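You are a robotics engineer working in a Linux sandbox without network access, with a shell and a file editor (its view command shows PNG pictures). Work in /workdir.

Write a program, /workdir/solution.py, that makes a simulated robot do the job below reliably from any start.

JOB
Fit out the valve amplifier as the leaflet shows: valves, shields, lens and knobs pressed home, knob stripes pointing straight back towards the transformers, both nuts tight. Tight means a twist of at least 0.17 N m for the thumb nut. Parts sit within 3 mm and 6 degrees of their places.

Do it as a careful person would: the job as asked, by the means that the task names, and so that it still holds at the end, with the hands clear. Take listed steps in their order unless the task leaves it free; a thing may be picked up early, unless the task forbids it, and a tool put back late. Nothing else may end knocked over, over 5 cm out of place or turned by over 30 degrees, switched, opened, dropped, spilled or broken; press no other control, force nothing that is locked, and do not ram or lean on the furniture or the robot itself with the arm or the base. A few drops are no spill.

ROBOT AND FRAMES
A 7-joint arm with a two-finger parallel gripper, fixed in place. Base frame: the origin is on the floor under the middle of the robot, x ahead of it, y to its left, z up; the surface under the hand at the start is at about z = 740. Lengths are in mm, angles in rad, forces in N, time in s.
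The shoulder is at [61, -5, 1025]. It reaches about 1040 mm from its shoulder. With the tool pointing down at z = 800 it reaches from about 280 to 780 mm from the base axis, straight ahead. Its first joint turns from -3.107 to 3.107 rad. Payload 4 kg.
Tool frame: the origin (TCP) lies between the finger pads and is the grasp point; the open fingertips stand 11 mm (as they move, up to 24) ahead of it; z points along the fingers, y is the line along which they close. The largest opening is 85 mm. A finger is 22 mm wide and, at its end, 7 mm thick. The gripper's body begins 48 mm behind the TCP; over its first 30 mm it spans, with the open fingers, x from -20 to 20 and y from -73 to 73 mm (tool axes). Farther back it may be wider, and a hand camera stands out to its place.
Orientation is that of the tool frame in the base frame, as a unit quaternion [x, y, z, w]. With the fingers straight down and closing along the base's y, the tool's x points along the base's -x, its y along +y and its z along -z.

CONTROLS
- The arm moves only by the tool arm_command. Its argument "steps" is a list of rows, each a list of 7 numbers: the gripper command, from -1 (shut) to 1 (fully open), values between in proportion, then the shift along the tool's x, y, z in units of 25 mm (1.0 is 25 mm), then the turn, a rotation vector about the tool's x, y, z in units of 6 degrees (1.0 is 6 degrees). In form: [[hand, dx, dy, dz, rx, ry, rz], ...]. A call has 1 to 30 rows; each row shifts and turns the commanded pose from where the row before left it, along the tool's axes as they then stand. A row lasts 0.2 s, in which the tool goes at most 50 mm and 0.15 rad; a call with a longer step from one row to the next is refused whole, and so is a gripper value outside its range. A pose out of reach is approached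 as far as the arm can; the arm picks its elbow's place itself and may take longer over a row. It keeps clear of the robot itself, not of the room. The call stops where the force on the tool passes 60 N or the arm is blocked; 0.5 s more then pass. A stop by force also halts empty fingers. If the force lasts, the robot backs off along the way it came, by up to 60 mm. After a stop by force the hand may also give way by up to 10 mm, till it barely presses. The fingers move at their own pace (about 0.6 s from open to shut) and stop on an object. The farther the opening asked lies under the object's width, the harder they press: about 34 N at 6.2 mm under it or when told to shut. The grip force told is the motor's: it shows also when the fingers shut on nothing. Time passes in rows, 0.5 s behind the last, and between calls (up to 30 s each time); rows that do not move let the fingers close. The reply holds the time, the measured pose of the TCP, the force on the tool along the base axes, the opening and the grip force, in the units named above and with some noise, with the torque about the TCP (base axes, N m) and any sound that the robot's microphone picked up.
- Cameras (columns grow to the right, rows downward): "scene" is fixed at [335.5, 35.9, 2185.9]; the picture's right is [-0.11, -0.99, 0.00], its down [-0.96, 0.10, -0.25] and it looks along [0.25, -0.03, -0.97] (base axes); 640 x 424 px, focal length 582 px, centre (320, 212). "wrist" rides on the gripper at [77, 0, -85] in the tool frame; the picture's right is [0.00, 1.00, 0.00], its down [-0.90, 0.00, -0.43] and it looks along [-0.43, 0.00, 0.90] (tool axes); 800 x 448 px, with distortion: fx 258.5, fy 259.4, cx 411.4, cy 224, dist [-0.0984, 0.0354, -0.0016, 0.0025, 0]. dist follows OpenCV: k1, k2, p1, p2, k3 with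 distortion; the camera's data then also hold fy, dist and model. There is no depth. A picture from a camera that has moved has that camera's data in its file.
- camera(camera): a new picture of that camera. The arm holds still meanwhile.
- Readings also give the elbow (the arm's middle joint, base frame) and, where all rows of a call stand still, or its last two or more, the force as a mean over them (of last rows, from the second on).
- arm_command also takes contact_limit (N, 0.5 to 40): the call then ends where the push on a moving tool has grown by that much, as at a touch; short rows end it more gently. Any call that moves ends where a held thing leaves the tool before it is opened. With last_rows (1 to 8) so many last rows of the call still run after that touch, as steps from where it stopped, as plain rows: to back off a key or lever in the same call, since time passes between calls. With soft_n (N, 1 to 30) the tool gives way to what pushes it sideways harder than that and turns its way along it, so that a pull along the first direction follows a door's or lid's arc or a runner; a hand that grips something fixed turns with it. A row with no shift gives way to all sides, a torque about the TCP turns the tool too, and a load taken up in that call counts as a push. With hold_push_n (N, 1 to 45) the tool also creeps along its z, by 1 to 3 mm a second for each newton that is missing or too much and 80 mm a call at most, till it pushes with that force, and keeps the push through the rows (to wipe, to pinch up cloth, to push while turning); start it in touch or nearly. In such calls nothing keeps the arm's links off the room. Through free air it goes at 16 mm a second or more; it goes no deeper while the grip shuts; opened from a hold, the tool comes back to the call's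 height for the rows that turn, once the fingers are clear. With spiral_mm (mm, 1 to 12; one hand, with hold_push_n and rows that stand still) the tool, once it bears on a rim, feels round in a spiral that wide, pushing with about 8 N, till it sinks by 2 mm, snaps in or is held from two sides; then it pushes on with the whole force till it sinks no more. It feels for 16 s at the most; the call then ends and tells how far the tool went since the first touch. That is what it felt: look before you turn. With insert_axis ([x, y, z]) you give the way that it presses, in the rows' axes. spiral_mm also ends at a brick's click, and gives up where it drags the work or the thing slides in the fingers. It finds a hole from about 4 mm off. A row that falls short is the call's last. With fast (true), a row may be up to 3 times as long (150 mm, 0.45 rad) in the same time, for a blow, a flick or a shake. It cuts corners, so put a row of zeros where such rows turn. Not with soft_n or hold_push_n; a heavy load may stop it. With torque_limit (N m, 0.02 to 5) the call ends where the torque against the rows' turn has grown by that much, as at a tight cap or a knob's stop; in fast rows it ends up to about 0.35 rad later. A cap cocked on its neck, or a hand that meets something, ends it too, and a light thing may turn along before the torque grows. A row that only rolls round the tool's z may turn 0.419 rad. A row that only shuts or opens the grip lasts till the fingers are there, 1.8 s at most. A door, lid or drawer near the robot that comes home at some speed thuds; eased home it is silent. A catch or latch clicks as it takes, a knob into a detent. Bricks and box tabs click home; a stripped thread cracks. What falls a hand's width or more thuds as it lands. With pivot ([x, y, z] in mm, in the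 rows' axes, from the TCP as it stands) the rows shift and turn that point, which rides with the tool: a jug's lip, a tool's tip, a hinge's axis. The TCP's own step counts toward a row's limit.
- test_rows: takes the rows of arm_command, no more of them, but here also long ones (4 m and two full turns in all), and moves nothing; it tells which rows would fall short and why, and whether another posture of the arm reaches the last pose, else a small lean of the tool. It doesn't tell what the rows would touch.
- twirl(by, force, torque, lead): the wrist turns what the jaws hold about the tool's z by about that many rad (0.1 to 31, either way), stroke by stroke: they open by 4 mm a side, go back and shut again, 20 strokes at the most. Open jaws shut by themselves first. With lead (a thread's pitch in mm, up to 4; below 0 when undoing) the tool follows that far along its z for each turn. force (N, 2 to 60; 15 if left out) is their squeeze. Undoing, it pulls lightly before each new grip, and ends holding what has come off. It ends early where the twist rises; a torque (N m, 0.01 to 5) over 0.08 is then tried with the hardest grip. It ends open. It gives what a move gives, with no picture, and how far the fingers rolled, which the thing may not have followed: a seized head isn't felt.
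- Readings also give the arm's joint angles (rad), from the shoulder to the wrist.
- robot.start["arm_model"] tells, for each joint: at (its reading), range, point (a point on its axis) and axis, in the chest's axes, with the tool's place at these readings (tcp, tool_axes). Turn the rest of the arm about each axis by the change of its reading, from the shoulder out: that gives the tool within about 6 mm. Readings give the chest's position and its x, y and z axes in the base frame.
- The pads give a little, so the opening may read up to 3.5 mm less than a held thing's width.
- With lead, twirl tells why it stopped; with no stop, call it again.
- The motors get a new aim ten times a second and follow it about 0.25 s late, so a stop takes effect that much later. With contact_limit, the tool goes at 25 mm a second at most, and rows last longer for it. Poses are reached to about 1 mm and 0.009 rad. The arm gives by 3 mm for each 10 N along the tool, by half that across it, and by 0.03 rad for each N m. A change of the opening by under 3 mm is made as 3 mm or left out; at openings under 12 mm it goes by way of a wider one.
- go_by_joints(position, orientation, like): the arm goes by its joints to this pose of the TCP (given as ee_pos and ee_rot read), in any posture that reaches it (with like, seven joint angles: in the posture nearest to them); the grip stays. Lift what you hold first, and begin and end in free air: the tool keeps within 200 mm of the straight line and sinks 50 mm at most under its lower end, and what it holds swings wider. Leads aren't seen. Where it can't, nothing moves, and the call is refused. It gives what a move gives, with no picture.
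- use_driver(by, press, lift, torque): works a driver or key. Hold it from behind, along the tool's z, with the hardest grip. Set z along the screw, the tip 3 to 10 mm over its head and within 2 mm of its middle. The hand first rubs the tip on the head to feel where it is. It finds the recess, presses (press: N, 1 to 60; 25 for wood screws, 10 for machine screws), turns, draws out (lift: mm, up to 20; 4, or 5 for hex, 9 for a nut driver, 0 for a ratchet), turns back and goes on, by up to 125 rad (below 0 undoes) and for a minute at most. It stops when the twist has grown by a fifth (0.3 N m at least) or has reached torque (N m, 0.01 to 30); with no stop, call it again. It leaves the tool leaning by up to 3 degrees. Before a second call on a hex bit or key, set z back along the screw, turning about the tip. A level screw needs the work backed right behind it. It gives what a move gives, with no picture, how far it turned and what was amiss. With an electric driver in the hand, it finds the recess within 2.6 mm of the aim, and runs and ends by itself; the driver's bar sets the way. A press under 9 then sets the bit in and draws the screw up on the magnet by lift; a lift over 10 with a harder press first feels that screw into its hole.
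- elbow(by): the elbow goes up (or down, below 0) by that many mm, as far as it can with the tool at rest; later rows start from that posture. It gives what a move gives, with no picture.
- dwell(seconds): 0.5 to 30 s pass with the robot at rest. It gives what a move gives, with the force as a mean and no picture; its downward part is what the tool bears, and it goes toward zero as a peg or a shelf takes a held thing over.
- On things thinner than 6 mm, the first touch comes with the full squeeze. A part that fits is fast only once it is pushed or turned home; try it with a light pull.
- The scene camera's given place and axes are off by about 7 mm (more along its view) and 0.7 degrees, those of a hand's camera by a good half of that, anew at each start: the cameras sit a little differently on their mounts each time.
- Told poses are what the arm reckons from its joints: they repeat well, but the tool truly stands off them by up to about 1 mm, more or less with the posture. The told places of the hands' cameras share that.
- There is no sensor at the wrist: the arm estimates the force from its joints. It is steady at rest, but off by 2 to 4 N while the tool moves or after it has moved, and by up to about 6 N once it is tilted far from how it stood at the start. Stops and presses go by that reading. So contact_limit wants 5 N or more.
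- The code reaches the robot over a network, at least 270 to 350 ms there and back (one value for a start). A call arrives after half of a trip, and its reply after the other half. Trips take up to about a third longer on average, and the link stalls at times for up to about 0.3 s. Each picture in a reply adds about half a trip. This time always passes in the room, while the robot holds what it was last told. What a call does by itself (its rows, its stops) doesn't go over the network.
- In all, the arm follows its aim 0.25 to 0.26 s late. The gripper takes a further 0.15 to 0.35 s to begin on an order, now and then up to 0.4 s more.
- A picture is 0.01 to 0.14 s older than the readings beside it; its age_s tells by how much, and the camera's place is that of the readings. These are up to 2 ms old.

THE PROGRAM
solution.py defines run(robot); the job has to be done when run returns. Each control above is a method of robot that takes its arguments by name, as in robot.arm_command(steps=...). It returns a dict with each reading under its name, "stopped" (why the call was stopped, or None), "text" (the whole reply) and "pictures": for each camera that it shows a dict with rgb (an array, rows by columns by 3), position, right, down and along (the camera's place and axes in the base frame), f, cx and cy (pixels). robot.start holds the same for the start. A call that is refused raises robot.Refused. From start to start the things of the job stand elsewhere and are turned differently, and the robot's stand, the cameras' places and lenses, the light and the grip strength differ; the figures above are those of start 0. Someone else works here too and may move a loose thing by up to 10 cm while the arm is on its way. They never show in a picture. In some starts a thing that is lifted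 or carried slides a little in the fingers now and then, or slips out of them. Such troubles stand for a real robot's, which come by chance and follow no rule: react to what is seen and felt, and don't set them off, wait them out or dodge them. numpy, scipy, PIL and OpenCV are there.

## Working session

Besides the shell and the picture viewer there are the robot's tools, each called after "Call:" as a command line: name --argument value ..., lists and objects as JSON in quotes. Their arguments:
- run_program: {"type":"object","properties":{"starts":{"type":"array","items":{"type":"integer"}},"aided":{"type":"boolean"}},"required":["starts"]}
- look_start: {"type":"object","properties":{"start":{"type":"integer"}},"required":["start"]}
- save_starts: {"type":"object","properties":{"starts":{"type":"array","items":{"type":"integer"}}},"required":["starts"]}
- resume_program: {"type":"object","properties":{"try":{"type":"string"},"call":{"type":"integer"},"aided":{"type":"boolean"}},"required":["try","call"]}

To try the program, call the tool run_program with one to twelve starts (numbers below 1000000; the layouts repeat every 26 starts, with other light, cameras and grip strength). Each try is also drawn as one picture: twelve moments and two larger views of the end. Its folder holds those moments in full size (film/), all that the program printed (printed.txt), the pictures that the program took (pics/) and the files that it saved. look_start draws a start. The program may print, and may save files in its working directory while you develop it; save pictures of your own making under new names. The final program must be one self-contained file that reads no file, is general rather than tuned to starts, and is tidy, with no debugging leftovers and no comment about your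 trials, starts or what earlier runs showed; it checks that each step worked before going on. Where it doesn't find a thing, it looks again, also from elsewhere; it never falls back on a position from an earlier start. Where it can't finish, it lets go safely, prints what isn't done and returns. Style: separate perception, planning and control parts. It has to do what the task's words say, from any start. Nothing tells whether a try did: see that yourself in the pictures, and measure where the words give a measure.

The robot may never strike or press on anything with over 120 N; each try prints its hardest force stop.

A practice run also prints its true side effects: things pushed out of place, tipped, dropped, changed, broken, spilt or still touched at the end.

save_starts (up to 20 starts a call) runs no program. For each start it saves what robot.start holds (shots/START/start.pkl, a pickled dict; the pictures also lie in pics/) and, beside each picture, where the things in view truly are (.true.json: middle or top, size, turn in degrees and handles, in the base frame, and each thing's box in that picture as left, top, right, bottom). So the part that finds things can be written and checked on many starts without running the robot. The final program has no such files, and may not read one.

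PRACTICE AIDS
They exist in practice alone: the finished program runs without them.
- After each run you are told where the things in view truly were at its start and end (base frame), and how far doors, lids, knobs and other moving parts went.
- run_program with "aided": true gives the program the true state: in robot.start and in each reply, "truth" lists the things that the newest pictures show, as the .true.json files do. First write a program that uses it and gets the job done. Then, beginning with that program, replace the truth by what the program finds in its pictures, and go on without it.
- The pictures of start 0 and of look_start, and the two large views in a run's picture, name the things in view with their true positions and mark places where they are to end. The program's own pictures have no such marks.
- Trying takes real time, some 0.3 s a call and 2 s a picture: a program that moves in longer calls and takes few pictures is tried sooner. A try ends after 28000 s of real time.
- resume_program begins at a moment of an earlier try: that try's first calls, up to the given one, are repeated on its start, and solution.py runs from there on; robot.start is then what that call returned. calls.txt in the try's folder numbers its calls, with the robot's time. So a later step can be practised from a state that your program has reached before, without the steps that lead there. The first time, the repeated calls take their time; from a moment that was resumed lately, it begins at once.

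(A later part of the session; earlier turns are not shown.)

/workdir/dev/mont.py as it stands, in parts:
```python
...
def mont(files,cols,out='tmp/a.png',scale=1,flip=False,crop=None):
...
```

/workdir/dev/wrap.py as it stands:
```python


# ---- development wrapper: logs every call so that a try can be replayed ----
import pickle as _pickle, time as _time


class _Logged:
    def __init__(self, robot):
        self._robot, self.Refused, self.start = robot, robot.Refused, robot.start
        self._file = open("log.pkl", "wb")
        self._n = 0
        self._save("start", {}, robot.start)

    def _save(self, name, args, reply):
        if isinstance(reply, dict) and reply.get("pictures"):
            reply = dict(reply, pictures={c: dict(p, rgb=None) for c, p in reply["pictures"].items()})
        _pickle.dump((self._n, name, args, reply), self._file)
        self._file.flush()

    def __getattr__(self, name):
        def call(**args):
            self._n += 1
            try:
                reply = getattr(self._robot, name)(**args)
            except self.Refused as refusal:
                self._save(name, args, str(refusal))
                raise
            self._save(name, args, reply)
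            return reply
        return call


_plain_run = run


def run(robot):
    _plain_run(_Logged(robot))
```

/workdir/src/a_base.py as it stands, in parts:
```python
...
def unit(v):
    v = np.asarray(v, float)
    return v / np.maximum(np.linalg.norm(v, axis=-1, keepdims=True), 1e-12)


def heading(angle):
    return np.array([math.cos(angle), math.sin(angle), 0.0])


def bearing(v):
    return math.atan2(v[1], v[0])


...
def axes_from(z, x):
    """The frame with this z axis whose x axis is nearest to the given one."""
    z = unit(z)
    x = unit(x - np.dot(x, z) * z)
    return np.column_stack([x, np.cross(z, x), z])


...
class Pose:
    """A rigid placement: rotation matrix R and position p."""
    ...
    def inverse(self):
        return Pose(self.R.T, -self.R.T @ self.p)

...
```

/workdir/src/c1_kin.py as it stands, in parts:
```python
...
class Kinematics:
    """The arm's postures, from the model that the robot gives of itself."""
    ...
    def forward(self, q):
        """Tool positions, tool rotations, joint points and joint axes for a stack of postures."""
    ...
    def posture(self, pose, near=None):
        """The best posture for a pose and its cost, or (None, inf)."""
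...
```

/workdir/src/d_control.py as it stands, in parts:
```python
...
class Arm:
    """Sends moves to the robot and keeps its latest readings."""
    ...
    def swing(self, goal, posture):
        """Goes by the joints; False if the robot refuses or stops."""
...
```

Call:
run_program --starts '[0,1,2,3,4,5,6,7,8,9,10,11]' --aided true

```text
start 0: the program ran to its end; ended at 75 s after 34 calls; force stops 0; side effects: none; picture: runs/014_start0/film.png
truly, at the start (base frame, mm): valve amplifier middle [737.0, -1.0, 821.0], turned -96.0 degrees; valve guard middle [751.0, -320.0, 757.0], turned -96.0 degrees; small valve middle [708.0, 435.0, 750.0], turned -129.0 degrees; small valve middle [538.0, 308.0, 750.0], turned 1.0 degrees; small valve middle [836.0, 214.0, 750.0], turned -26.0 degrees; output valve middle [857.0, 304.0, 755.0], turned 104.0 degrees; output valve middle [515.0, 201.0, 755.0], turned 75.0 degrees; rectifier valve middle [552.0, 123.0, 758.0], turned -41.0 degrees; valve shield middle [767.0, 369.0, 754.0], turned 29.0 degrees; valve shield middle [965.0, 306.0, 754.0], turned 34.0 degrees; valve shield middle [535.0, 13.0, 754.0], turned -174.0 degrees; amplifier knob middle [688.0, -269.0, 748.0], turned -102.0 degrees; amplifier knob middle [594.0, -250.0, 748.0], turned -140.0 degrees; amplifier knob middle [544.0, -243.0, 748.0], turned -112.0 degrees; amplifier knob middle [680.0, -461.0, 748.0], turned 164.0 degrees; lamp lens middle [593.0, -364.0, 748.0], turned -134.0 degrees
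truly, at the end (base frame, mm): valve amplifier middle [737.0, -1.0, 821.0], turned -96.0 degrees; valve guard middle [751.0, -320.0, 757.0], turned -96.0 degrees; small valve middle [708.0, 435.0, 750.0], turned -129.0 degrees; small valve middle [538.0, 308.0, 750.0], turned 1.0 degrees; small valve middle [836.0, 214.0, 750.0], turned -26.0 degrees; output valve middle [857.0, 304.0, 755.0], turned 104.0 degrees; output valve middle [515.0, 201.0, 755.0], turned 75.0 degrees; rectifier valve middle [552.0, 123.0, 758.0], turned -41.0 degrees; valve shield middle [767.0, 369.0, 754.0], turned 29.0 degrees; valve shield middle [965.0, 306.0, 754.0], turned 34.0 degrees; valve shield middle [535.0, 13.0, 754.0], turned -174.0 degrees; amplifier knob middle [688.0, -269.0, 748.0], turned -102.0 degrees; amplifier knob middle [594.0, -250.0, 748.0], turned -140.0 degrees; amplifier knob middle [544.0, -243.0, 748.0], turned -112.0 degrees; amplifier knob middle [680.0, -461.0, 748.0], turned 164.0 degrees; lamp lens middle [593.0, -364.0, 748.0], turned -134.0 degrees

start 1: the program ran to its end; ended at 77 s after 34 calls; force stops 0; side effects: none; picture: runs/014_start1/film.png
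truly, at the start (base frame, mm): valve amplifier middle [725.0, -60.0, 821.0], turned -90.0 degrees; valve guard middle [815.0, -392.0, 757.0], turned -88.0 degrees; small valve middle [854.0, 192.0, 750.0], turned -43.0 degrees; small valve middle [553.0, 13.0, 750.0], turned 120.0 degrees; small valve middle [579.0, -78.0, 750.0], turned 155.0 degrees; output valve middle [772.0, 175.0, 755.0], turned -17.0 degrees; output valve middle [524.0, 366.0, 755.0], turned -174.0 degrees; rectifier valve middle [522.0, 128.0, 758.0], turned 174.0 degrees; valve shield middle [494.0, 245.0, 754.0], turned 81.0 degrees; valve shield middle [804.0, 348.0, 754.0], turned 145.0 degrees; valve shield middle [619.0, 390.0, 754.0], turned -30.0 degrees; amplifier knob middle [570.0, -279.0, 748.0], turned -70.0 degrees; amplifier knob middle [729.0, -341.0, 748.0], turned 6.0 degrees; amplifier knob middle [674.0, -428.0, 748.0], turned 56.0 degrees; amplifier knob middle [628.0, -352.0, 748.0], turned 15.0 degrees; lamp lens middle [581.0, -391.0, 748.0], turned 55.0 degrees
truly, at the end (base frame, mm): valve amplifier middle [725.0, -60.0, 821.0], turned -90.0 degrees; valve guard middle [815.0, -392.0, 757.0], turned -88.0 degrees; small valve middle [854.0, 192.0, 750.0], turned -43.0 degrees; small valve middle [553.0, 13.0, 750.0], turned 120.0 degrees; small valve middle [579.0, -78.0, 750.0], turned 155.0 degrees; output valve middle [772.0, 175.0, 755.0], turned -17.0 degrees; output valve middle [524.0, 366.0, 755.0], turned -174.0 degrees; rectifier valve middle [522.0, 128.0, 758.0], turned 174.0 degrees; valve shield middle [494.0, 245.0, 754.0], turned 81.0 degrees; valve shield middle [804.0, 348.0, 754.0], turned 145.0 degrees; valve shield middle [619.0, 390.0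, 754.0], turned -30.0 degrees; amplifier knob middle [570.0, -279.0, 748.0], turned -70.0 degrees; amplifier knob middle [729.0, -341.0, 748.0], turned 6.0 degrees; amplifier knob middle [674.0, -428.0, 748.0], turned 56.0 degrees; amplifier knob middle [628.0, -352.0, 748.0], turned 15.0 degrees; lamp lens middle [581.0, -391.0, 748.0], turned 55.0 degrees

start 2: the program ran to its end; ended at 72 s after 34 calls; force stops 0; side effects: none; picture: runs/014_start2/film.png
truly, at the start (base frame, mm): valve amplifier middle [675.0, -60.0, 821.0], turned -90.0 degrees; valve guard middle [681.0, -428.0, 757.0], turned -113.0 degrees; small valve middle [352.0, 49.0, 750.0], turned 140.0 degrees; small valve middle [523.0, 6.0, 750.0], turned -86.0 degrees; small valve middle [673.0, 253.0, 773.0], turned 178.0 degrees; output valve middle [901.0, 331.0, 755.0], turned -17.0 degrees; output valve middle [389.0, 98.0, 755.0], turned -169.0 degrees; rectifier valve middle [720.0, 409.0, 758.0], turned 57.0 degrees; valve shield middle [794.0, 227.0, 754.0], turned 84.0 degrees; valve shield middle [472.0, 126.0, 754.0], turned -37.0 degrees; valve shield middle [374.0, -11.0, 754.0], turned 15.0 degrees; amplifier knob middle [411.0, -156.0, 748.0], turned 145.0 degrees; amplifier knob middle [509.0, -333.0, 748.0], turned -116.0 degrees; amplifier knob middle [548.0, -279.0, 748.0], turned -95.0 degrees; amplifier knob middle [566.0, -367.0, 748.0], turned -18.0 degrees; lamp lens middle [589.0, -408.0, 748.0], turned -102.0 degrees
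truly, at the end (base frame, mm): valve amplifier middle [675.0, -60.0, 821.0], turned -90.0 degrees; valve guard middle [681.0, -428.0, 757.0], turned -113.0 degrees; small valve middle [352.0, 49.0, 750.0], turned 140.0 degrees; small valve middle [523.0, 6.0, 750.0], turned -86.0 degrees; small valve middle [673.0, 253.0, 773.0], turned 178.0 degrees; output valve middle [901.0, 331.0, 755.0], turned -17.0 degrees; output valve middle [389.0, 98.0, 755.0], turned -169.0 degrees; rectifier valve middle [720.0, 409.0, 758.0], turned 57.0 degrees; valve shield middle [794.0, 227.0, 754.0], turned 84.0 degrees; valve shield middle [472.0, 126.0, 754.0], turned -37.0 degrees; valve shield middle [374.0, -11.0, 754.0], turned 15.0 degrees; amplifier knob middle [411.0, -156.0, 748.0], turned 145.0 degrees; amplifier knob middle [509.0, -333.0, 748.0], turned -116.0 degrees; amplifier knob middle [548.0, -279.0, 748.0], turned -95.0 degrees; amplifier knob middle [566.0, -367.0, 748.0], turned -18.0 degrees; lamp lens middle [589.0, -408.0, 748.0], turned -102.0 degrees
swing False [-0.46 -0.19 -0.28  2.4  -0.19  0.49  0.24] [-0.87 -0.14  0.04  2.37 -0.16  0.48  0.33]

start 3: the program ran to its end; ended at 74 s after 34 calls; force stops 0; side effects: none; picture: runs/014_start3/film.png
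truly, at the start (base frame, mm): valve amplifier middle [675.0, -60.0, 821.0], turned -90.0 degrees; valve guard middle [778.0, -416.0, 757.0], turned -92.0 degrees; small valve middle [533.0, 168.0, 750.0], turned 11.0 degrees; small valve middle [618.0, 392.0, 750.0], turned -129.0 degrees; small valve middle [742.0, 312.0, 750.0], turned 143.0 degrees; output valve middle [834.0, 396.0, 755.0], turned 115.0 degrees; output valve middle [776.0, 181.0, 755.0], turned -96.0 degrees; rectifier valve middle [451.0, 279.0, 758.0], turned 25.0 degrees; valve shield middle [786.0, 274.0, 754.0], turned -40.0 degrees; valve shield middle [448.0, 92.0, 754.0], turned -114.0 degrees; valve shield middle [463.0, 24.0, 754.0], turned 16.0 degrees; amplifier knob middle [493.0, -151.0, 748.0], turned -172.0 degrees; amplifier knob middle [606.0, -313.0, 748.0], turned -117.0 degrees; amplifier knob middle [666.0, -374.0, 748.0], turned -171.0 degrees; amplifier knob middle [686.0, -443.0, 748.0], turned -86.0 degrees; lamp lens middle [609.0, -497.0, 748.0], turned 84.0 degrees
truly, at the end (base frame, mm): valve amplifier middle [675.0, -60.0, 821.0], turned -90.0 degrees; valve guard middle [778.0, -416.0, 757.0], turned -92.0 degrees; small valve middle [533.0, 168.0, 750.0], turned 11.0 degrees; small valve middle [618.0, 392.0, 750.0], turned -129.0 degrees; small valve middle [742.0, 312.0, 750.0], turned 143.0 degrees; output valve middle [834.0, 396.0, 755.0], turned 115.0 degrees; output valve middle [776.0, 181.0, 755.0], turned -96.0 degrees; rectifier valve middle [451.0, 279.0, 758.0], turned 25.0 degrees; valve shield middle [786.0, 274.0, 754.0], turned -40.0 degrees; valve shield middle [448.0, 92.0, 754.0], turned -114.0 degrees; valve shield middle [463.0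, 24.0, 754.0], turned 16.0 degrees; amplifier knob middle [493.0, -151.0, 748.0], turned -172.0 degrees; amplifier knob middle [606.0, -313.0, 748.0], turned -117.0 degrees; amplifier knob middle [666.0, -374.0, 748.0], turned -171.0 degrees; amplifier knob middle [686.0, -443.0, 748.0], turned -86.0 degrees; lamp lens middle [609.0, -497.0, 748.0], turned 84.0 degrees

start 4: the program ran to its end; ended at 72 s after 34 calls; force stops 0; side effects: none; picture: runs/014_start4/film.png
truly, at the start (base frame, mm): valve amplifier middle [675.0, -60.0, 821.0], turned -90.0 degrees; valve guard middle [784.0, -393.0, 757.0], turned -81.0 degrees; small valve middle [531.0, 179.0, 750.0], turned -32.0 degrees; small valve middle [387.0, 235.0, 750.0], turned 99.0 degrees; small valve middle [692.0, 191.0, 750.0], turned -27.0 degrees; output valve middle [400.0, 173.0, 755.0], turned -13.0 degrees; output valve middle [466.0, -31.0, 755.0], turned 25.0 degrees; rectifier valve middle [849.0, 244.0, 758.0], turned 32.0 degrees; valve shield middle [748.0, 255.0, 754.0], turned -172.0 degrees; valve shield middle [872.0, 403.0, 754.0], turned 139.0 degrees; valve shield middle [477.0, 103.0, 754.0], turned 2.0 degrees; amplifier knob middle [559.0, -255.0, 748.0], turned 18.0 degrees; amplifier knob middle [673.0, -338.0, 748.0], turned -160.0 degrees; amplifier knob middle [611.0, -395.0, 748.0], turned -77.0 degrees; amplifier knob middle [452.0, -509.0, 748.0], turned -76.0 degrees; lamp lens middle [548.0, -359.0, 748.0], turned -131.0 degrees
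truly, at the end (base frame, mm): valve amplifier middle [675.0, -60.0, 821.0], turned -90.0 degrees; valve guard middle [784.0, -393.0, 757.0], turned -81.0 degrees; small valve middle [531.0, 179.0, 750.0], turned -32.0 degrees; small valve middle [387.0, 235.0, 750.0], turned 99.0 degrees; small valve middle [692.0, 191.0, 750.0], turned -27.0 degrees; output valve middle [400.0, 173.0, 755.0], turned -13.0 degrees; output valve middle [466.0, -31.0, 755.0], turned 25.0 degrees; rectifier valve middle [849.0, 244.0, 758.0], turned 32.0 degrees; valve shield middle [748.0, 255.0, 754.0], turned -172.0 degrees; valve shield middle [872.0, 403.0, 754.0], turned 139.0 degrees; valve shield middle [477.0, 103.0, 754.0], turned 2.0 degrees; amplifier knob middle [559.0, -255.0, 748.0], turned 18.0 degrees; amplifier knob middle [452.0, -509.0, 748.0], turned -76.0 degrees; thumb nut middle [469.0, -136.0, 747.0], turned 154.0 degrees; thumb nut middle [502.0, -336.0, 747.0], turned 118.0 degrees; short diffuser block middle [590.0, 505.0, 763.0], turned -93.0 degrees

start 5: the program ran to its end; ended at 64 s after 34 calls; force stops 0; side effects: none; picture: runs/014_start5/film.png
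truly, at the start (base frame, mm): valve amplifier middle [625.0, -260.0, 821.0], turned -90.0 degrees; valve guard middle [691.0, -616.0, 757.0], turned -79.0 degrees; small valve middle [864.0, 115.0, 750.0], turned -107.0 degrees; small valve middle [446.0, 135.0, 750.0], turned 172.0 degrees; small valve middle [439.0, -234.0, 750.0], turned -98.0 degrees; output valve middle [839.0, 172.0, 755.0], turned 128.0 degrees; output valve middle [380.0, -141.0, 755.0], turned 15.0 degrees; rectifier valve middle [683.0, 170.0, 758.0], turned -52.0 degrees; valve shield middle [759.0, 27.0, 754.0], turned 67.0 degrees; valve shield middle [452.0, -158.0, 754.0], turned -23.0 degrees; valve shield middle [713.0, -48.0, 754.0], turned -92.0 degrees; amplifier knob middle [587.0, -468.0, 748.0], turned 135.0 degrees; amplifier knob middle [512.0, -490.0, 748.0], turned -145.0 degrees; amplifier knob middle [485.0, -582.0, 748.0], turned 25.0 degrees; amplifier knob middle [455.0, -660.0, 748.0], turned 98.0 degrees; lamp lens middle [563.0, -625.0, 748.0], turned -154.0 degrees
truly, at the end (base frame, mm): valve amplifier middle [625.0, -260.0, 821.0], turned -90.0 degrees; valve guard middle [691.0, -616.0, 757.0], turned -79.0 degrees; small valve middle [864.0, 115.0, 750.0], turned -107.0 degrees; small valve middle [446.0, 135.0, 750.0], turned 172.0 degrees; small valve middle [439.0, -234.0, 750.0], turned -98.0 degrees; output valve middle [839.0, 172.0, 755.0], turned 128.0 degrees; output valve middle [380.0, -141.0, 755.0], turned 15.0 degrees; rectifier valve middle [683.0, 170.0, 758.0], turned -52.0 degrees; valve shield middle [759.0, 27.0, 754.0], turned 67.0 degrees; valve shield middle [452.0, -158.0, 754.0], turned -23.0 degrees; valve shield middle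 [713.0, -48.0, 754.0], turned -92.0 degrees; amplifier knob middle [587.0, -468.0, 748.0], turned 135.0 degrees; amplifier knob middle [512.0, -490.0, 748.0], turned -145.0 degrees; amplifier knob middle [485.0, -582.0, 748.0], turned 25.0 degrees; amplifier knob middle [455.0, -660.0, 748.0], turned 98.0 degrees; lamp lens middle [563.0, -625.0, 748.0], turned -154.0 degrees
swing False [-0.54 -0.35 -0.11  2.08 -0.21  0.72  0.27] [-0.62  0.4  -1.1   1.52  0.36  1.44  2.66]

start 6: the program ran to its end; ended at 74 s after 34 calls; force stops 0; side effects: none; picture: runs/014_start6/film.png
truly, at the start (base frame, mm): valve amplifier middle [625.0, -60.0, 821.0], turned -90.0 degrees; valve guard middle [663.0, -413.0, 757.0], turned -82.0 degrees; small valve middle [765.0, 317.0, 750.0], turned -15.0 degrees; small valve middle [478.0, 36.0, 750.0], turned -144.0 degrees; small valve middle [664.0, 359.0, 750.0], turned -57.0 degrees; output valve middle [488.0, 388.0, 755.0], turned -8.0 degrees; output valve middle [658.0, 166.0, 755.0], turned 20.0 degrees; rectifier valve middle [636.0, 279.0, 758.0], turned 5.0 degrees; valve shield middle [351.0, 193.0, 754.0], turned -42.0 degrees; valve shield middle [806.0, 201.0, 754.0], turned -70.0 degrees; valve shield middle [381.0, 55.0, 754.0], turned 150.0 degrees; amplifier knob middle [529.0, -261.0, 748.0], turned -59.0 degrees; amplifier knob middle [484.0, -333.0, 748.0], turned -177.0 degrees; amplifier knob middle [410.0, -358.0, 748.0], turned -133.0 degrees; amplifier knob middle [546.0, -354.0, 748.0], turned 171.0 degrees; lamp lens middle [463.0, -397.0, 748.0], turned 63.0 degrees
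truly, at the end (base frame, mm): valve amplifier middle [625.0, -60.0, 821.0], turned -90.0 degrees; valve guard middle [663.0, -413.0, 757.0], turned -82.0 degrees; small valve middle [765.0, 317.0, 750.0], turned -15.0 degrees; small valve middle [478.0, 36.0, 750.0], turned -144.0 degrees; small valve middle [664.0, 359.0, 750.0], turned -57.0 degrees; output valve middle [488.0, 388.0, 755.0], turned -8.0 degrees; output valve middle [658.0, 166.0, 755.0], turned 20.0 degrees; rectifier valve middle [636.0, 279.0, 758.0], turned 5.0 degrees; valve shield middle [351.0, 193.0, 754.0], turned -42.0 degrees; valve shield middle [806.0, 201.0, 754.0], turned -70.0 degrees; valve shield middle [381.0, 55.0, 754.0], turned 150.0 degrees; amplifier knob middle [529.0, -261.0, 748.0], turned -59.0 degrees; amplifier knob middle [484.0, -333.0, 748.0], turned -177.0 degrees; amplifier knob middle [410.0, -358.0, 748.0], turned -133.0 degrees; amplifier knob middle [546.0, -354.0, 748.0], turned 171.0 degrees; lamp lens middle [463.0, -397.0, 748.0], turned 63.0 degrees
swing False [-0.47 -0.19 -0.28  2.4  -0.2   0.49  0.24] [-0.86 -0.13  0.07  2.36 -0.17  0.49  0.34]

start 7: the program ran to its end; ended at 71 s after 34 calls; force stops 0; side effects: none; picture: runs/014_start7/film.png
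truly, at the start (base frame, mm): valve amplifier middle [625.0, -10.0, 821.0], turned -90.0 degrees; valve guard middle [672.0, -320.0, 757.0], turned -83.0 degrees; small valve middle [719.0, 456.0, 750.0], turned -155.0 degrees; small valve middle [519.0, 423.0, 750.0], turned 94.0 degrees; small valve middle [444.0, 112.0, 750.0], turned -4.0 degrees; output valve middle [615.0, 457.0, 755.0], turned -114.0 degrees; output valve middle [744.0, 385.0, 755.0], turned -9.0 degrees; rectifier valve middle [428.0, 311.0, 758.0], turned 55.0 degrees; valve shield middle [739.0, 288.0, 754.0], turned -165.0 degrees; valve shield middle [679.0, 201.0, 754.0], turned -19.0 degrees; valve shield middle [380.0, 183.0, 754.0], turned -82.0 degrees; amplifier knob middle [340.0, -62.0, 748.0], turned -131.0 degrees; amplifier knob middle [399.0, -202.0, 748.0], turned 176.0 degrees; amplifier knob middle [457.0, -345.0, 748.0], turned -48.0 degrees; amplifier knob middle [549.0, -412.0, 748.0], turned -68.0 degrees; lamp lens middle [501.0, -317.0, 748.0], turned 99.0 degrees
truly, at the end (base frame, mm): valve amplifier middle [625.0, -10.0, 821.0], turned -90.0 degrees; valve guard middle [672.0, -320.0, 757.0], turned -83.0 degrees; small valve middle [719.0, 456.0, 750.0], turned -155.0 degrees; small valve middle [519.0, 423.0, 750.0], turned 94.0 degrees; small valve middle [444.0, 112.0, 750.0], turned -4.0 degrees; output valve middle [615.0, 457.0, 755.0], turned -114.0 degrees; output valve middle [744.0, 385.0, 755.0], turned -9.0 degrees; rectifier valve middle [428.0, 311.0, 758.0], turned 55.0 degrees; valve shield middle [739.0, 288.0, 754.0], turned -165.0 degrees; valve shield middle [679.0, 201.0, 754.0], turned -19.0 degrees; valve shield middle [380.0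, 183.0, 754.0], turned -82.0 degrees; amplifier knob middle [340.0, -62.0, 748.0], turned -131.0 degrees; amplifier knob middle [399.0, -202.0, 748.0], turned 176.0 degrees; amplifier knob middle [457.0, -345.0, 748.0], turned -48.0 degrees; amplifier knob middle [549.0, -412.0, 748.0], turned -68.0 degrees; lamp lens middle [501.0, -317.0, 748.0], turned 99.0 degrees
swing False [-0.37 -0.19 -0.28  2.4  -0.17  0.49  0.2 ] [-0.85 -0.14 -0.01  2.37 -0.19  0.49  0.35]

start 8: the program ran to its end; ended at 75 s after 34 calls; force stops 0; side effects: none; picture: runs/014_start8/film.png
truly, at the start (base frame, mm): valve amplifier middle [725.0, -110.0, 821.0], turned -90.0 degrees; valve guard middle [836.0, -444.0, 757.0], turned -67.0 degrees; small valve middle [562.0, 62.0, 750.0], turned -138.0 degrees; small valve middle [846.0, 282.0, 750.0], turned 155.0 degrees; small valve middle [756.0, 267.0, 750.0], turned -174.0 degrees; output valve middle [548.0, -5.0, 755.0], turned -11.0 degrees; output valve middle [848.0, 149.0, 755.0], turned -37.0 degrees; rectifier valve middle [808.0, 311.0, 758.0], turned -153.0 degrees; valve shield middle [537.0, 335.0, 754.0], turned 39.0 degrees; valve shield middle [401.0, 169.0, 754.0], turned 66.0 degrees; valve shield middle [633.0, 318.0, 754.0], turned -153.0 degrees; amplifier knob middle [443.0, -219.0, 748.0], turned 127.0 degrees; amplifier knob middle [493.0, -300.0, 748.0], turned -138.0 degrees; amplifier knob middle [700.0, -455.0, 748.0], turned -46.0 degrees; amplifier knob middle [569.0, -394.0, 748.0], turned 21.0 degrees; lamp lens middle [410.0, -365.0, 748.0], turned -121.0 degrees
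truly, at the end (base frame, mm): valve amplifier middle [725.0, -110.0, 821.0], turned -90.0 degrees; valve guard middle [836.0, -444.0, 757.0], turned -67.0 degrees; small valve middle [562.0, 62.0, 750.0], turned -138.0 degrees; small valve middle [846.0, 282.0, 750.0], turned 155.0 degrees; small valve middle [756.0, 267.0, 750.0], turned -174.0 degrees; output valve middle [548.0, -5.0, 755.0], turned -11.0 degrees; output valve middle [848.0, 149.0, 755.0], turned -37.0 degrees; rectifier valve middle [808.0, 311.0, 758.0], turned -153.0 degrees; valve shield middle [537.0, 335.0, 754.0], turned 39.0 degrees; valve shield middle [401.0, 169.0, 754.0], turned 66.0 degrees; valve shield middle [633.0, 318.0, 754.0], turned -153.0 degrees; amplifier knob middle [443.0, -219.0, 748.0], turned 127.0 degrees; amplifier knob middle [493.0, -300.0, 748.0], turned -138.0 degrees; amplifier knob middle [700.0, -455.0, 748.0], turned -46.0 degrees; amplifier knob middle [569.0, -394.0, 748.0], turned 21.0 degrees; lamp lens middle [410.0, -365.0, 748.0], turned -121.0 degrees

start 9: the program ran to its end; ended at 72 s after 34 calls; force stops 0; side effects: none; picture: runs/014_start9/film.png
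truly, at the start (base frame, mm): valve amplifier middle [675.0, -10.0, 821.0], turned -90.0 degrees; valve guard middle [734.0, -377.0, 757.0], turned -113.0 degrees; small valve middle [583.0, 430.0, 750.0], turned 101.0 degrees; small valve middle [499.0, 120.0, 750.0], turned 140.0 degrees; small valve middle [479.0, -53.0, 750.0], turned -178.0 degrees; output valve middle [843.0, 338.0, 755.0], turned 86.0 degrees; output valve middle [714.0, 200.0, 755.0], turned 36.0 degrees; rectifier valve middle [440.0, 42.0, 758.0], turned 84.0 degrees; valve shield middle [424.0, 177.0, 754.0], turned 51.0 degrees; valve shield middle [882.0, 247.0, 754.0], turned -133.0 degrees; valve shield middle [788.0, 404.0, 754.0], turned -21.0 degrees; amplifier knob middle [524.0, -224.0, 748.0], turned -81.0 degrees; amplifier knob middle [518.0, -306.0, 748.0], turned -171.0 degrees; amplifier knob middle [529.0, -348.0, 748.0], turned -97.0 degrees; amplifier knob middle [625.0, -448.0, 748.0], turned 40.0 degrees; lamp lens middle [559.0, -422.0, 748.0], turned 176.0 degrees
truly, at the end (base frame, mm): valve amplifier middle [675.0, -10.0, 821.0], turned -90.0 degrees; valve guard middle [734.0, -377.0, 757.0], turned -113.0 degrees; small valve middle [583.0, 430.0, 750.0], turned 101.0 degrees; small valve middle [499.0, 120.0, 750.0], turned 140.0 degrees; small valve middle [479.0, -53.0, 750.0], turned -178.0 degrees; output valve middle [843.0, 338.0, 755.0], turned 86.0 degrees; output valve middle [714.0, 200.0, 755.0], turned 36.0 degrees; rectifier valve middle [440.0, 42.0, 758.0], turned 84.0 degrees; valve shield middle [424.0, 177.0, 754.0], turned 51.0 degrees; valve shield middle [882.0, 247.0, 754.0], turned -133.0 degrees; valve shield middle [788.0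, 404.0, 754.0], turned -21.0 degrees; amplifier knob middle [524.0, -224.0, 748.0], turned -81.0 degrees; amplifier knob middle [518.0, -306.0, 748.0], turned -171.0 degrees; amplifier knob middle [529.0, -348.0, 748.0], turned -97.0 degrees; amplifier knob middle [625.0, -448.0, 748.0], turned 40.0 degrees; lamp lens middle [559.0, -422.0, 748.0], turned 176.0 degrees

start 10: the program ran to its end; ended at 76 s after 34 calls; force stops 0; side effects: none; picture: runs/014_start10/film.png
truly, at the start (base frame, mm): valve amplifier middle [656.0, -175.0, 821.0], turned 179.0 degrees; valve guard middle [828.0, -480.0, 757.0], turned -68.0 degrees; small valve middle [574.0, 82.0, 750.0], turned -16.0 degrees; small valve middle [730.0, 281.0, 750.0], turned 134.0 degrees; small valve middle [723.0, 4.0, 750.0], turned 90.0 degrees; output valve middle [542.0, -9.0, 755.0], turned 44.0 degrees; output valve middle [764.0, 118.0, 755.0], turned 22.0 degrees; rectifier valve middle [666.0, 294.0, 758.0], turned -173.0 degrees; valve shield middle [501.0, 99.0, 754.0], turned 98.0 degrees; valve shield middle [834.0, 21.0, 754.0], turned -34.0 degrees; valve shield middle [848.0, 101.0, 754.0], turned -67.0 degrees; amplifier knob middle [515.0, -326.0, 748.0], turned -80.0 degrees; amplifier knob middle [585.0, -381.0, 748.0], turned -159.0 degrees; amplifier knob middle [624.0, -462.0, 748.0], turned -89.0 degrees; amplifier knob middle [674.0, -515.0, 748.0], turned 58.0 degrees; lamp lens middle [477.0, -602.0, 748.0], turned -72.0 degrees
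truly, at the end (base frame, mm): valve amplifier middle [656.0, -175.0, 821.0], turned 179.0 degrees; valve guard middle [828.0, -480.0, 757.0], turned -68.0 degrees; small valve middle [574.0, 82.0, 750.0], turned -16.0 degrees; small valve middle [730.0, 281.0, 750.0], turned 134.0 degrees; small valve middle [723.0, 4.0, 750.0], turned 90.0 degrees; output valve middle [542.0, -9.0, 755.0], turned 44.0 degrees; output valve middle [764.0, 118.0, 755.0], turned 22.0 degrees; rectifier valve middle [666.0, 294.0, 758.0], turned -173.0 degrees; valve shield middle [501.0, 99.0, 754.0], turned 98.0 degrees; valve shield middle [834.0, 21.0, 754.0], turned -34.0 degrees; valve shield middle [848.0, 101.0, 754.0], turned -67.0 degrees; amplifier knob middle [515.0, -326.0, 748.0], turned -80.0 degrees; amplifier knob middle [585.0, -381.0, 748.0], turned -159.0 degrees; amplifier knob middle [624.0, -462.0, 748.0], turned -89.0 degrees; amplifier knob middle [674.0, -515.0, 748.0], turned 58.0 degrees; lamp lens middle [477.0, -602.0, 748.0], turned -72.0 degrees

start 11: the program ran to its end; ended at 75 s after 34 calls; force stops 0; side effects: none; picture: runs/014_start11/film.png
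truly, at the start (base frame, mm): valve amplifier middle [625.0, -260.0, 821.0], turned -90.0 degrees; valve guard middle [719.0, -603.0, 757.0], turned -71.0 degrees; small valve middle [689.0, 145.0, 750.0], turned 125.0 degrees; small valve middle [596.0, 166.0, 750.0], turned -159.0 degrees; small valve middle [610.0, 218.0, 750.0], turned -166.0 degrees; output valve middle [474.0, 56.0, 755.0], turned 6.0 degrees; output valve middle [667.0, 200.0, 755.0], turned 57.0 degrees; rectifier valve middle [383.0, 85.0, 758.0], turned 139.0 degrees; valve shield middle [767.0, 51.0, 754.0], turned -19.0 degrees; valve shield middle [763.0, 177.0, 754.0], turned 122.0 degrees; valve shield middle [455.0, -114.0, 754.0], turned -55.0 degrees; amplifier knob middle [577.0, -509.0, 748.0], turned -43.0 degrees; amplifier knob middle [520.0, -551.0, 748.0], turned -125.0 degrees; amplifier knob middle [484.0, -637.0, 748.0], turned 61.0 degrees; amplifier knob middle [492.0, -720.0, 748.0], turned -37.0 degrees; lamp lens middle [570.0, -654.0, 748.0], turned 36.0 degrees
truly, at the end (base frame, mm): valve amplifier middle [625.0, -260.0, 821.0], turned -90.0 degrees; valve guard middle [719.0, -603.0, 757.0], turned -71.0 degrees; small valve middle [689.0, 145.0, 750.0], turned 125.0 degrees; small valve middle [596.0, 166.0, 750.0], turned -159.0 degrees; small valve middle [610.0, 218.0, 750.0], turned -166.0 degrees; output valve middle [474.0, 56.0, 755.0], turned 6.0 degrees; output valve middle [667.0, 200.0, 755.0], turned 57.0 degrees; rectifier valve middle [383.0, 85.0, 758.0], turned 139.0 degrees; valve shield middle [767.0, 51.0, 754.0], turned -19.0 degrees; valve shield middle [763.0, 177.0, 754.0], turned 122.0 degrees; valve shield middle [455.0,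 -114.0, 754.0], turned -55.0 degrees; amplifier knob middle [577.0, -509.0, 748.0], turned -43.0 degrees; amplifier knob middle [484.0, -637.0, 748.0], turned 61.0 degrees; amplifier knob middle [492.0, -720.0, 748.0], turned -37.0 degrees; lamp lens middle [570.0, -654.0, 748.0], turned 36.0 degrees; tall diffuser block middle [635.0, 300.0, 788.0], turned 2.0 degrees
```

```bash
cd /workdir; cat > dev/logs.py <<'E'
import pickle, cv2, numpy as np, glob, json
def load(d,pics=True):
    out=[]; f=open(f'{d}/log.pkl','rb')
    while True:
        try: out.append(pickle.load(f))
        except (EOFError,pickle.UnpicklingError): break
    if pics:
        for n,name,args,r in out:
            if isinstance(r,dict) and r.get('pictures'):
                for c,p in r['pictures'].items():
                    fs=glob.glob(f'{d}/pics/{n+1 if n else 0:03d}_{c}.png')
                    p['rgb']=cv2.imread(fs[0])[:,:,::-1].copy() if fs else None
    return out
E
python - <<'E'
import sys; sys.path.insert(0,'/workdir')
from dev.logs import *
for s in (2,5,6,7):
    L=load(f'/workdir/runs/014_start{s}',False)
    for n,name,a,r in L:
        if isinstance(r,str): print(s,n,name,r)
        elif r.get('stopped'): print(s,n,r['text'])
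E
ls runs/014_start2/pics | grep png | tr '\n' ' '; head -30 runs/014_start2/calls.txt | tr '\n' ';'
```

```text
2 13 go_by_joints it found no way there; nothing moved
5 1 go_by_joints it found no way there; nothing moved
6 13 go_by_joints it found no way there; nothing moved
7 13 go_by_joints it found no way there; nothing moved
000_scene.png 000_wrist.png 003_wrist.png 006_wrist.png 008_wrist.png 011_wrist.png 013_wrist.png 016_wrist.png 018_wrist.png 021_wrist.png 023_wrist.png 026_wrist.png 028_wrist.png 031_wrist.png 033_wrist.png 036_wrist.png 038_wrist.png 041_wrist.png 043_wrist.png 1 7.4 s go_by_joints;2 7.8 s camera;3 16.4 s go_by_joints;4 16.7 s camera;5 20.0 s go_by_joints;6 20.3 s camera;7 27.0 s go_by_joints;8 27.3 s camera;9 30.6 s go_by_joints;10 30.9 s camera;11 40.2 s go_by_joints;12 40.6 s camera;13 41.4 s camera;14 45.6 s go_by_joints;15 46.0 s camera;16 48.4 s go_by_joints;17 48.8 s camera;18 51.5 s go_by_joints;19 51.8 s camera;20 54.5 s go_by_joints;21 54.9 s camera;22 57.5 s go_by_joints;23 57.9 s camera;24 59.9 s go_by_joints;25 60.3 s camera;26 62.6 s go_by_joints;27 63.0 s camera;28 65.2 s go_by_joints;29 65.5 s camera;30 68.5 s go_by_joints;
```

```bash
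cd /workdir; cat > dev/e10.py <<'E'
FULL_OPENING=85.0
CAM=Pose(np.column_stack([Y,unit([-0.9027,0,-0.43]),unit([-0.43,0,0.9027])]),[77,0,-85])
def view_pose(eye,look,up):
    R=axes_from(look,np.cross(look,up)); return Pose(R,eye)@CAM.inverse()
def run(robot):
    arm=Arm(robot); kin=Kinematics(robot.start); rng=np.random.default_rng(int(arm.pose.p[0]))
    h=heading(math.radians(-15)); pose=view_pose(h*430+Z*1250,h*0.27-Z,h)
    q,c=kin.posture(pose,arm.joints)
    if not arm.swing(pose,q):
        q,c=kin.posture(pose); arm.swing(pose,q)
    n=0
    while n<70:
        p=heading(rng.uniform(-.9,.7))*rng.uniform(330,560)+Z*rng.uniform(990,1060)
        t=rng.choice([0,.4,.78]); a=rng.uniform(-2.2,2.2)+bearing(p); z=heading(a)*math.sin(t)-Z*math.cos(t)
        pose=Pose(axes_from(z,heading(a)*rng.choice([-1,1])),p)
        q,c=kin.posture(pose,arm.joints)
        if q is None or c>1.5: continue
        n+=1
        if not arm.swing(pose,q):
            q2,c=kin.posture(pose)
            if np.abs(q2-q).max()>.01: arm.swing(pose,q2)
E
cat src/a_base.py src/c1_kin.py src/d_control.py dev/e10.py dev/wrap.py > solution.py
```

```text
(no output)
```

Call:
run_program --starts '[2,5]'

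```text
start 2: the program ran to its end; ended at 507 s after 71 calls; force stops 0; side effects: none; picture: runs/015_start2/film.png
truly, at the start (base frame, mm): valve amplifier middle [675.0, -60.0, 821.0], turned -90.0 degrees; valve guard middle [681.0, -428.0, 757.0], turned -113.0 degrees; small valve middle [352.0, 49.0, 750.0], turned 140.0 degrees; small valve middle [523.0, 6.0, 750.0], turned -86.0 degrees; small valve middle [673.0, 253.0, 773.0], turned 178.0 degrees; output valve middle [901.0, 331.0, 755.0], turned -17.0 degrees; output valve middle [389.0, 98.0, 755.0], turned -169.0 degrees; rectifier valve middle [720.0, 409.0, 758.0], turned 57.0 degrees; valve shield middle [794.0, 227.0, 754.0], turned 84.0 degrees; valve shield middle [472.0, 126.0, 754.0], turned -37.0 degrees; valve shield middle [374.0, -11.0, 754.0], turned 15.0 degrees; amplifier knob middle [411.0, -156.0, 748.0], turned 145.0 degrees; amplifier knob middle [509.0, -333.0, 748.0], turned -116.0 degrees; amplifier knob middle [548.0, -279.0, 748.0], turned -95.0 degrees; amplifier knob middle [566.0, -367.0, 748.0], turned -18.0 degrees; lamp lens middle [589.0, -408.0, 748.0], turned -102.0 degrees
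truly, at the end (base frame, mm): valve amplifier middle [675.0, -60.0, 821.0], turned -90.0 degrees; valve guard middle [681.0, -428.0, 757.0], turned -113.0 degrees; small valve middle [352.0, 49.0, 750.0], turned 140.0 degrees; small valve middle [523.0, 6.0, 750.0], turned -86.0 degrees; small valve middle [673.0, 253.0, 773.0], turned 178.0 degrees; output valve middle [901.0, 331.0, 755.0], turned -17.0 degrees; output valve middle [389.0, 98.0, 755.0], turned -169.0 degrees; rectifier valve middle [720.0, 409.0, 758.0], turned 57.0 degrees; valve shield middle [794.0, 227.0, 754.0], turned 84.0 degrees; valve shield middle [472.0, 126.0, 754.0], turned -37.0 degrees; valve shield middle [374.0, -11.0, 754.0], turned 15.0 degrees; amplifier knob middle [411.0, -156.0, 748.0], turned 145.0 degrees; amplifier knob middle [509.0, -333.0, 748.0], turned -116.0 degrees; amplifier knob middle [548.0, -279.0, 748.0], turned -95.0 degrees; amplifier knob middle [566.0, -367.0, 748.0], turned -18.0 degrees; lamp lens middle [589.0, -408.0, 748.0], turned -102.0 degrees

start 5: the program ran to its end; ended at 500 s after 72 calls; force stops 0; side effects: none; picture: runs/015_start5/film.png
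truly, at the start (base frame, mm): valve amplifier middle [625.0, -260.0, 821.0], turned -90.0 degrees; valve guard middle [691.0, -616.0, 757.0], turned -79.0 degrees; small valve middle [864.0, 115.0, 750.0], turned -107.0 degrees; small valve middle [446.0, 135.0, 750.0], turned 172.0 degrees; small valve middle [439.0, -234.0, 750.0], turned -98.0 degrees; output valve middle [839.0, 172.0, 755.0], turned 128.0 degrees; output valve middle [380.0, -141.0, 755.0], turned 15.0 degrees; rectifier valve middle [683.0, 170.0, 758.0], turned -52.0 degrees; valve shield middle [759.0, 27.0, 754.0], turned 67.0 degrees; valve shield middle [452.0, -158.0, 754.0], turned -23.0 degrees; valve shield middle [713.0, -48.0, 754.0], turned -92.0 degrees; amplifier knob middle [587.0, -468.0, 748.0], turned 135.0 degrees; amplifier knob middle [512.0, -490.0, 748.0], turned -145.0 degrees; amplifier knob middle [485.0, -582.0, 748.0], turned 25.0 degrees; amplifier knob middle [455.0, -660.0, 748.0], turned 98.0 degrees; lamp lens middle [563.0, -625.0, 748.0], turned -154.0 degrees
truly, at the end (base frame, mm): valve amplifier middle [625.0, -260.0, 821.0], turned -90.0 degrees; valve guard middle [691.0, -616.0, 757.0], turned -79.0 degrees; small valve middle [864.0, 115.0, 750.0], turned -107.0 degrees; small valve middle [446.0, 135.0, 750.0], turned 172.0 degrees; small valve middle [439.0, -234.0, 750.0], turned -98.0 degrees; output valve middle [839.0, 172.0, 755.0], turned 128.0 degrees; output valve middle [380.0, -141.0, 755.0], turned 15.0 degrees; rectifier valve middle [683.0, 170.0, 758.0], turned -52.0 degrees; valve shield middle [759.0, 27.0, 754.0], turned 67.0 degrees; valve shield middle [452.0, -158.0, 754.0], turned -23.0 degrees; valve shield middle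 [713.0, -48.0, 754.0], turned -92.0 degrees; amplifier knob middle [587.0, -468.0, 748.0], turned 135.0 degrees; amplifier knob middle [512.0, -490.0, 748.0], turned -145.0 degrees; amplifier knob middle [485.0, -582.0, 748.0], turned 25.0 degrees; amplifier knob middle [455.0, -660.0, 748.0], turned 98.0 degrees; lamp lens middle [563.0, -625.0, 748.0], turned -154.0 degrees
```

```bash
cd /workdir; cat > tmp/g.py <<'E'
import sys; sys.path.insert(0,'/workdir')
from dev.logs import *; from solution import *
np.set_printoptions(suppress=True,precision=2,linewidth=220)
rows=[]
for s in (2,5):
    L=load(f'/workdir/runs/015_start{s}',False); k=Kinematics(L[0][3]); prev=L[0][3]
    for n,name,a,r in L[1:]:
        q0=np.array(prev['joint angles']); ql=np.array(a['like'])
        q1=ql if isinstance(r,str) else np.array(r['joint angles'])
        P,R,_,_=k.forward(np.linspace(q0,q1,30)); d=unit(P[-1]-P[0]); e=P-P[0]; dev=np.linalg.norm(e-np.outer((e@d).clip(0,np.linalg.norm(e[-1])),d),axis=1).max(); sink=min(P[0,2],P[-1,2])-P[:,2].min()
        if isinstance(r,str): print(s,n,'REF',q0,ql,int(dev),int(sink),np.array(a['position']).round()); continue
        dt=r['time_s']-prev['time_s']; dq=np.abs(q1-q0)
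        rows.append([dt,dq.max(),dq[:4].max(),dq[4:].max(),dev,sink,np.abs(q1-ql).max(),np.linalg.norm(np.array(r['ee_pos'])-a['position']),np.linalg.norm(P[-1]-P[0]),np.linalg.norm(np.diff(P,axis=0),axis=1).sum()]); prev=r
rows=np.array(rows); np.save('tmp/g.npy',rows)
print(rows[np.argsort(-rows[:,5])][:14]); print(rows[np.argsort(-rows[:,4])][:8]); print(rows[np.argsort(-rows[:,6])][:12]);
ok=(rows[:,4]<150)&(rows[:,5]<30); print(rows[ok][np.argsort(rows[ok][:,1])][::5])
E
python tmp/g.py
```

```text
5 1 REF [-0.62  0.4  -1.1   1.52  0.36  1.44  2.65] [-0.54 -0.35 -0.11  2.08 -0.21  0.72  0.27] 21 7 [ 412. -110. 1135.]
[[  5.5    1.54   0.77   1.54  94.61  67.73   0.31   0.27 151.43 378.82]
 [  5.5    1.56   0.37   1.56  86.    66.7    0.05   0.21 173.75 286.9 ]
 [  8.9    2.71   0.48   2.71 156.18  64.92   0.05   0.42 198.66 582.33]
 [  5.3    1.47   0.82   1.47  95.59  46.12   0.01   0.3   88.88 264.94]
 [ 12.7    4.01   0.84   4.01  42.86  38.82   0.02   0.12  32.28 115.3 ]
 [  5.     1.41   1.06   1.41  69.83  36.7    0.03   0.72  97.01 209.48]
 [  5.5    1.53   0.67   1.53  67.67  36.18   0.01   0.64 155.92 223.33]
 [ 12.7    4.     0.62   4.    43.63  35.45   0.06   0.44  94.85 139.26]
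 [  7.6    2.24   1.01   2.24  42.58  27.44   0.04   0.35 121.04 152.48]
 [  6.6    1.84   0.37   1.84  48.61  24.95   0.09   0.76 215.36 243.51]
 [  4.3    1.14   0.16   1.14  41.37  24.91   0.03   0.42 301.83 316.86]
 [ 12.8    4.08   0.62   4.08  50.58  24.32   0.     0.45  63.02 136.64]
 [ 14.9    4.86   0.35   4.86  33.22  23.62   0.04   0.5  223.84 236.91]
 [  2.4    0.54   0.54   0.46  21.86  18.9    0.02   0.9   48.14  68.86]]
[[   9.5     2.91    0.2     2.91  333.96    5.28    0.01    0.45  318.81  872.95]
 [   9.3     2.02    1.11    2.02  322.26    0.      0.02    0.94  657.01 1070.97]
 [   9.      2.54    1.19    2.54  312.81    0.      0.01    0.93  106.8   807.85]
 [   8.5     2.52    0.3     2.52  303.29    0.      0.03    0.24  137.96  816.22]
 [  11.4     2.68    0.86    2.68  281.39    0.      0.02    0.53  204.82  870.19]
 [   9.4     2.39    0.8     2.39  238.66    0.      0.03    0.45  279.19  735.36]
 [   8.      2.4     1.4     2.4   232.77    0.      0.03    0.19  244.91  649.9 ]
 [   8.      2.32    0.35    2.32  205.41    0.      0.08    0.27  173.    532.08]]
[[ 10.5    1.79   0.47   1.79 173.42   0.     0.45   0.15  69.52 387.14]
 [  5.5    1.54   0.77   1.54  94.61  67.73   0.31   0.27 151.43 378.82]
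 [  3.1    0.7    0.68   0.7   19.81  12.61   0.19   0.52 154.4  161.74]
 [ 10.8    3.4    1.14   3.4   64.16   0.     0.16   0.51 426.45 451.97]
 [  7.9    2.38   0.19   2.38   4.11   0.     0.15   0.26  96.63  97.1 ]
 [ 12.     3.8    0.49   3.8    5.04   0.     0.15   0.95  32.88  35.82]
 [ 12.5    4.02   1.11   4.02 115.63   0.     0.14   0.18 570.93 631.65]
 [  7.7    2.31   0.11   2.31  14.59   0.     0.13   0.22 114.08 118.99]
 [  4.8    1.3    0.66   1.3   18.58   0.     0.11   0.24 191.45 196.28]
 [  7.1    2.14   0.91   2.14  58.13   0.     0.1    0.69 383.66 406.73]
 [  8.1    2.16   0.47   2.16  10.13   0.     0.1    0.35 103.75 106.42]
 [  4.5    1.31   1.31   0.79 144.45   0.     0.1    0.61 628.16 713.84]]
[[  1.8    0.3    0.2    0.3    3.02   0.     0.01   0.52  99.91 100.16]
 [  2.3    0.44   0.27   0.44  10.47   0.     0.04   0.69 219.95 221.28]
 [  2.6    0.53   0.53   0.47  34.05   0.     0.08   0.47 265.49 277.16]
 [  2.9    0.7    0.7    0.56  31.75   0.     0.01   0.74 317.12 325.53]
 [  3.3    0.81   0.56   0.81  33.09   0.     0.05   0.2  198.21 213.66]
 [  3.7    0.92   0.66   0.92  61.2    0.     0.01   0.45 529.87 548.71]
 [  3.9    0.97   0.77   0.97  31.26   0.     0.01   0.62 281.44 290.61]
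 [  4.1    1.11   1.11   0.42  25.82   5.35   0.05   0.71 283.55 289.75]
 [  4.8    1.3    0.66   1.3   18.58   0.     0.11   0.24 191.45 196.28]
 [  5.2    1.45   0.26   1.45   4.89   0.     0.05   0.31 189.98 190.32]
 [  5.5    1.53   0.96   1.53  34.82   0.     0.09   0.19 334.42 343.99]
 [  6.1    1.7    0.47   1.7    4.96   0.     0.04   0.31 184.26 184.61]
 [  6.6    1.84   0.37   1.84  48.61  24.95   0.09   0.76 215.36 243.51]
 [  7.1    2.14   0.91   2.14  58.13   0.     0.1    0.69 383.66 406.73]
 [  7.6    2.24   1.01   2.24  42.58  27.44   0.04   0.35 121.04 152.48]
 [  7.4    2.35   2.35   2.29  65.59   0.     0.02   0.42 138.04 228.37]
 [  8.5    2.49   1.1    2.49  22.52   8.28   0.02   0.29 181.31 191.91]
 [  8.6    2.61   0.36   2.61  25.87  15.26   0.02   0.47 104.15 122.19]
 [  8.8    2.72   0.87   2.72 116.55   9.48   0.03   0.43  66.67 267.41]
 [ 10.7    3.1    1.32   3.1  123.5    0.     0.01   0.48 554.73 625.69]
 [ 10.4    3.24   0.33   3.24  13.66   0.     0.02   0.32 202.11 204.56]
 [ 11.     3.44   0.52   3.44  21.18   1.18   0.08   0.46 281.12 285.36]
 [ 11.6    3.65   0.36   3.65  15.56   2.76   0.02   0.25 205.36 208.48]
 [ 12.7    4.02   0.33   4.02  15.82   0.     0.04   0.62 249.41 252.08]
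 [ 14.9    4.86   0.35   4.86  33.22  23.62   0.04   0.5  223.84 236.91]]
```

```bash
cd /workdir; cat > dev/logs.py <<'E'
import pickle, cv2, numpy as np, glob, json
def load(d,pics=True):
    out=[]; f=open(f'{d}/log.pkl','rb')
    while True:
        try: out.append(pickle.load(f))
        except (EOFError,pickle.UnpicklingError): break
    if pics:
        files={c:sorted(glob.glob(f'{d}/pics/*_{c}.png'),key=lambda f:int(f.split('/')[-1].split('_')[0])) for c in('wrist','scene')}
        for n,name,args,r in out:
            if isinstance(r,dict) and r.get('pictures'):
                for c,p in r['pictures'].items():
                    p['file']=files[c].pop(0); p['rgb']=cv2.imread(p['file'])[:,:,::-1].copy()
    return out
def shots(d):
    """wrist pictures with the gap at the time, and the merged truth"""
    L=load(d); out=[]; T=[]; gap=85
    for n,name,a,r in L:
        if not isinstance(r,dict): continue
        gap=r.get('finger_gap',gap)
        if r.get('pictures') and n: out.append((r['pictures']['wrist'],gap))
        for t in r.get('truth') or []:
            if not any(u['name']==t['name'] and np.abs(np.subtract(u['centre'],t['centre'])).max()<3 for u in T): T.append(t)
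    return out,T,L[0][3]
E
cat > tmp/c.py <<'E'
import sys; sys.path.insert(0,'.')
from dev.logs import *; from dev.mont import *
ims=[]
for s,i in ((0,9),(2,15),(6,9),(9,9)):
    P,T,_=shots(f'runs/014_start{s}'); rgb=P[i][0]['rgb']; f=cv2.GaussianBlur(rgb.astype(np.float32),(0,0),.7); r,g,b=cv2.split(f)
    w=(r-b)/(r+b+12); red=(r-g)/(r+g+12)
    ims+= [rgb[:300,:,::-1].copy(), cv2.applyColorMap((w*300).clip(0,255).astype(np.uint8),cv2.COLORMAP_TURBO)[:300]]
    print(len(T),np.median(w[:260]),np.median(red[:260]),np.median(f[:260].reshape(-1,3),0))
mont(ims,2)
E
python tmp/c.py
```

```text
16 0.3098992 0.103010446 [221.0582  177.06918 109.67196]
16 0.3015217 0.1091443 [147.12225 116.11014  75.60869]
22 0.35472673 0.12943543 [122.00087  96.78078  58.23752]
18 0.3582439 0.1322532 [137.67688 110.02823  65.43061]
```

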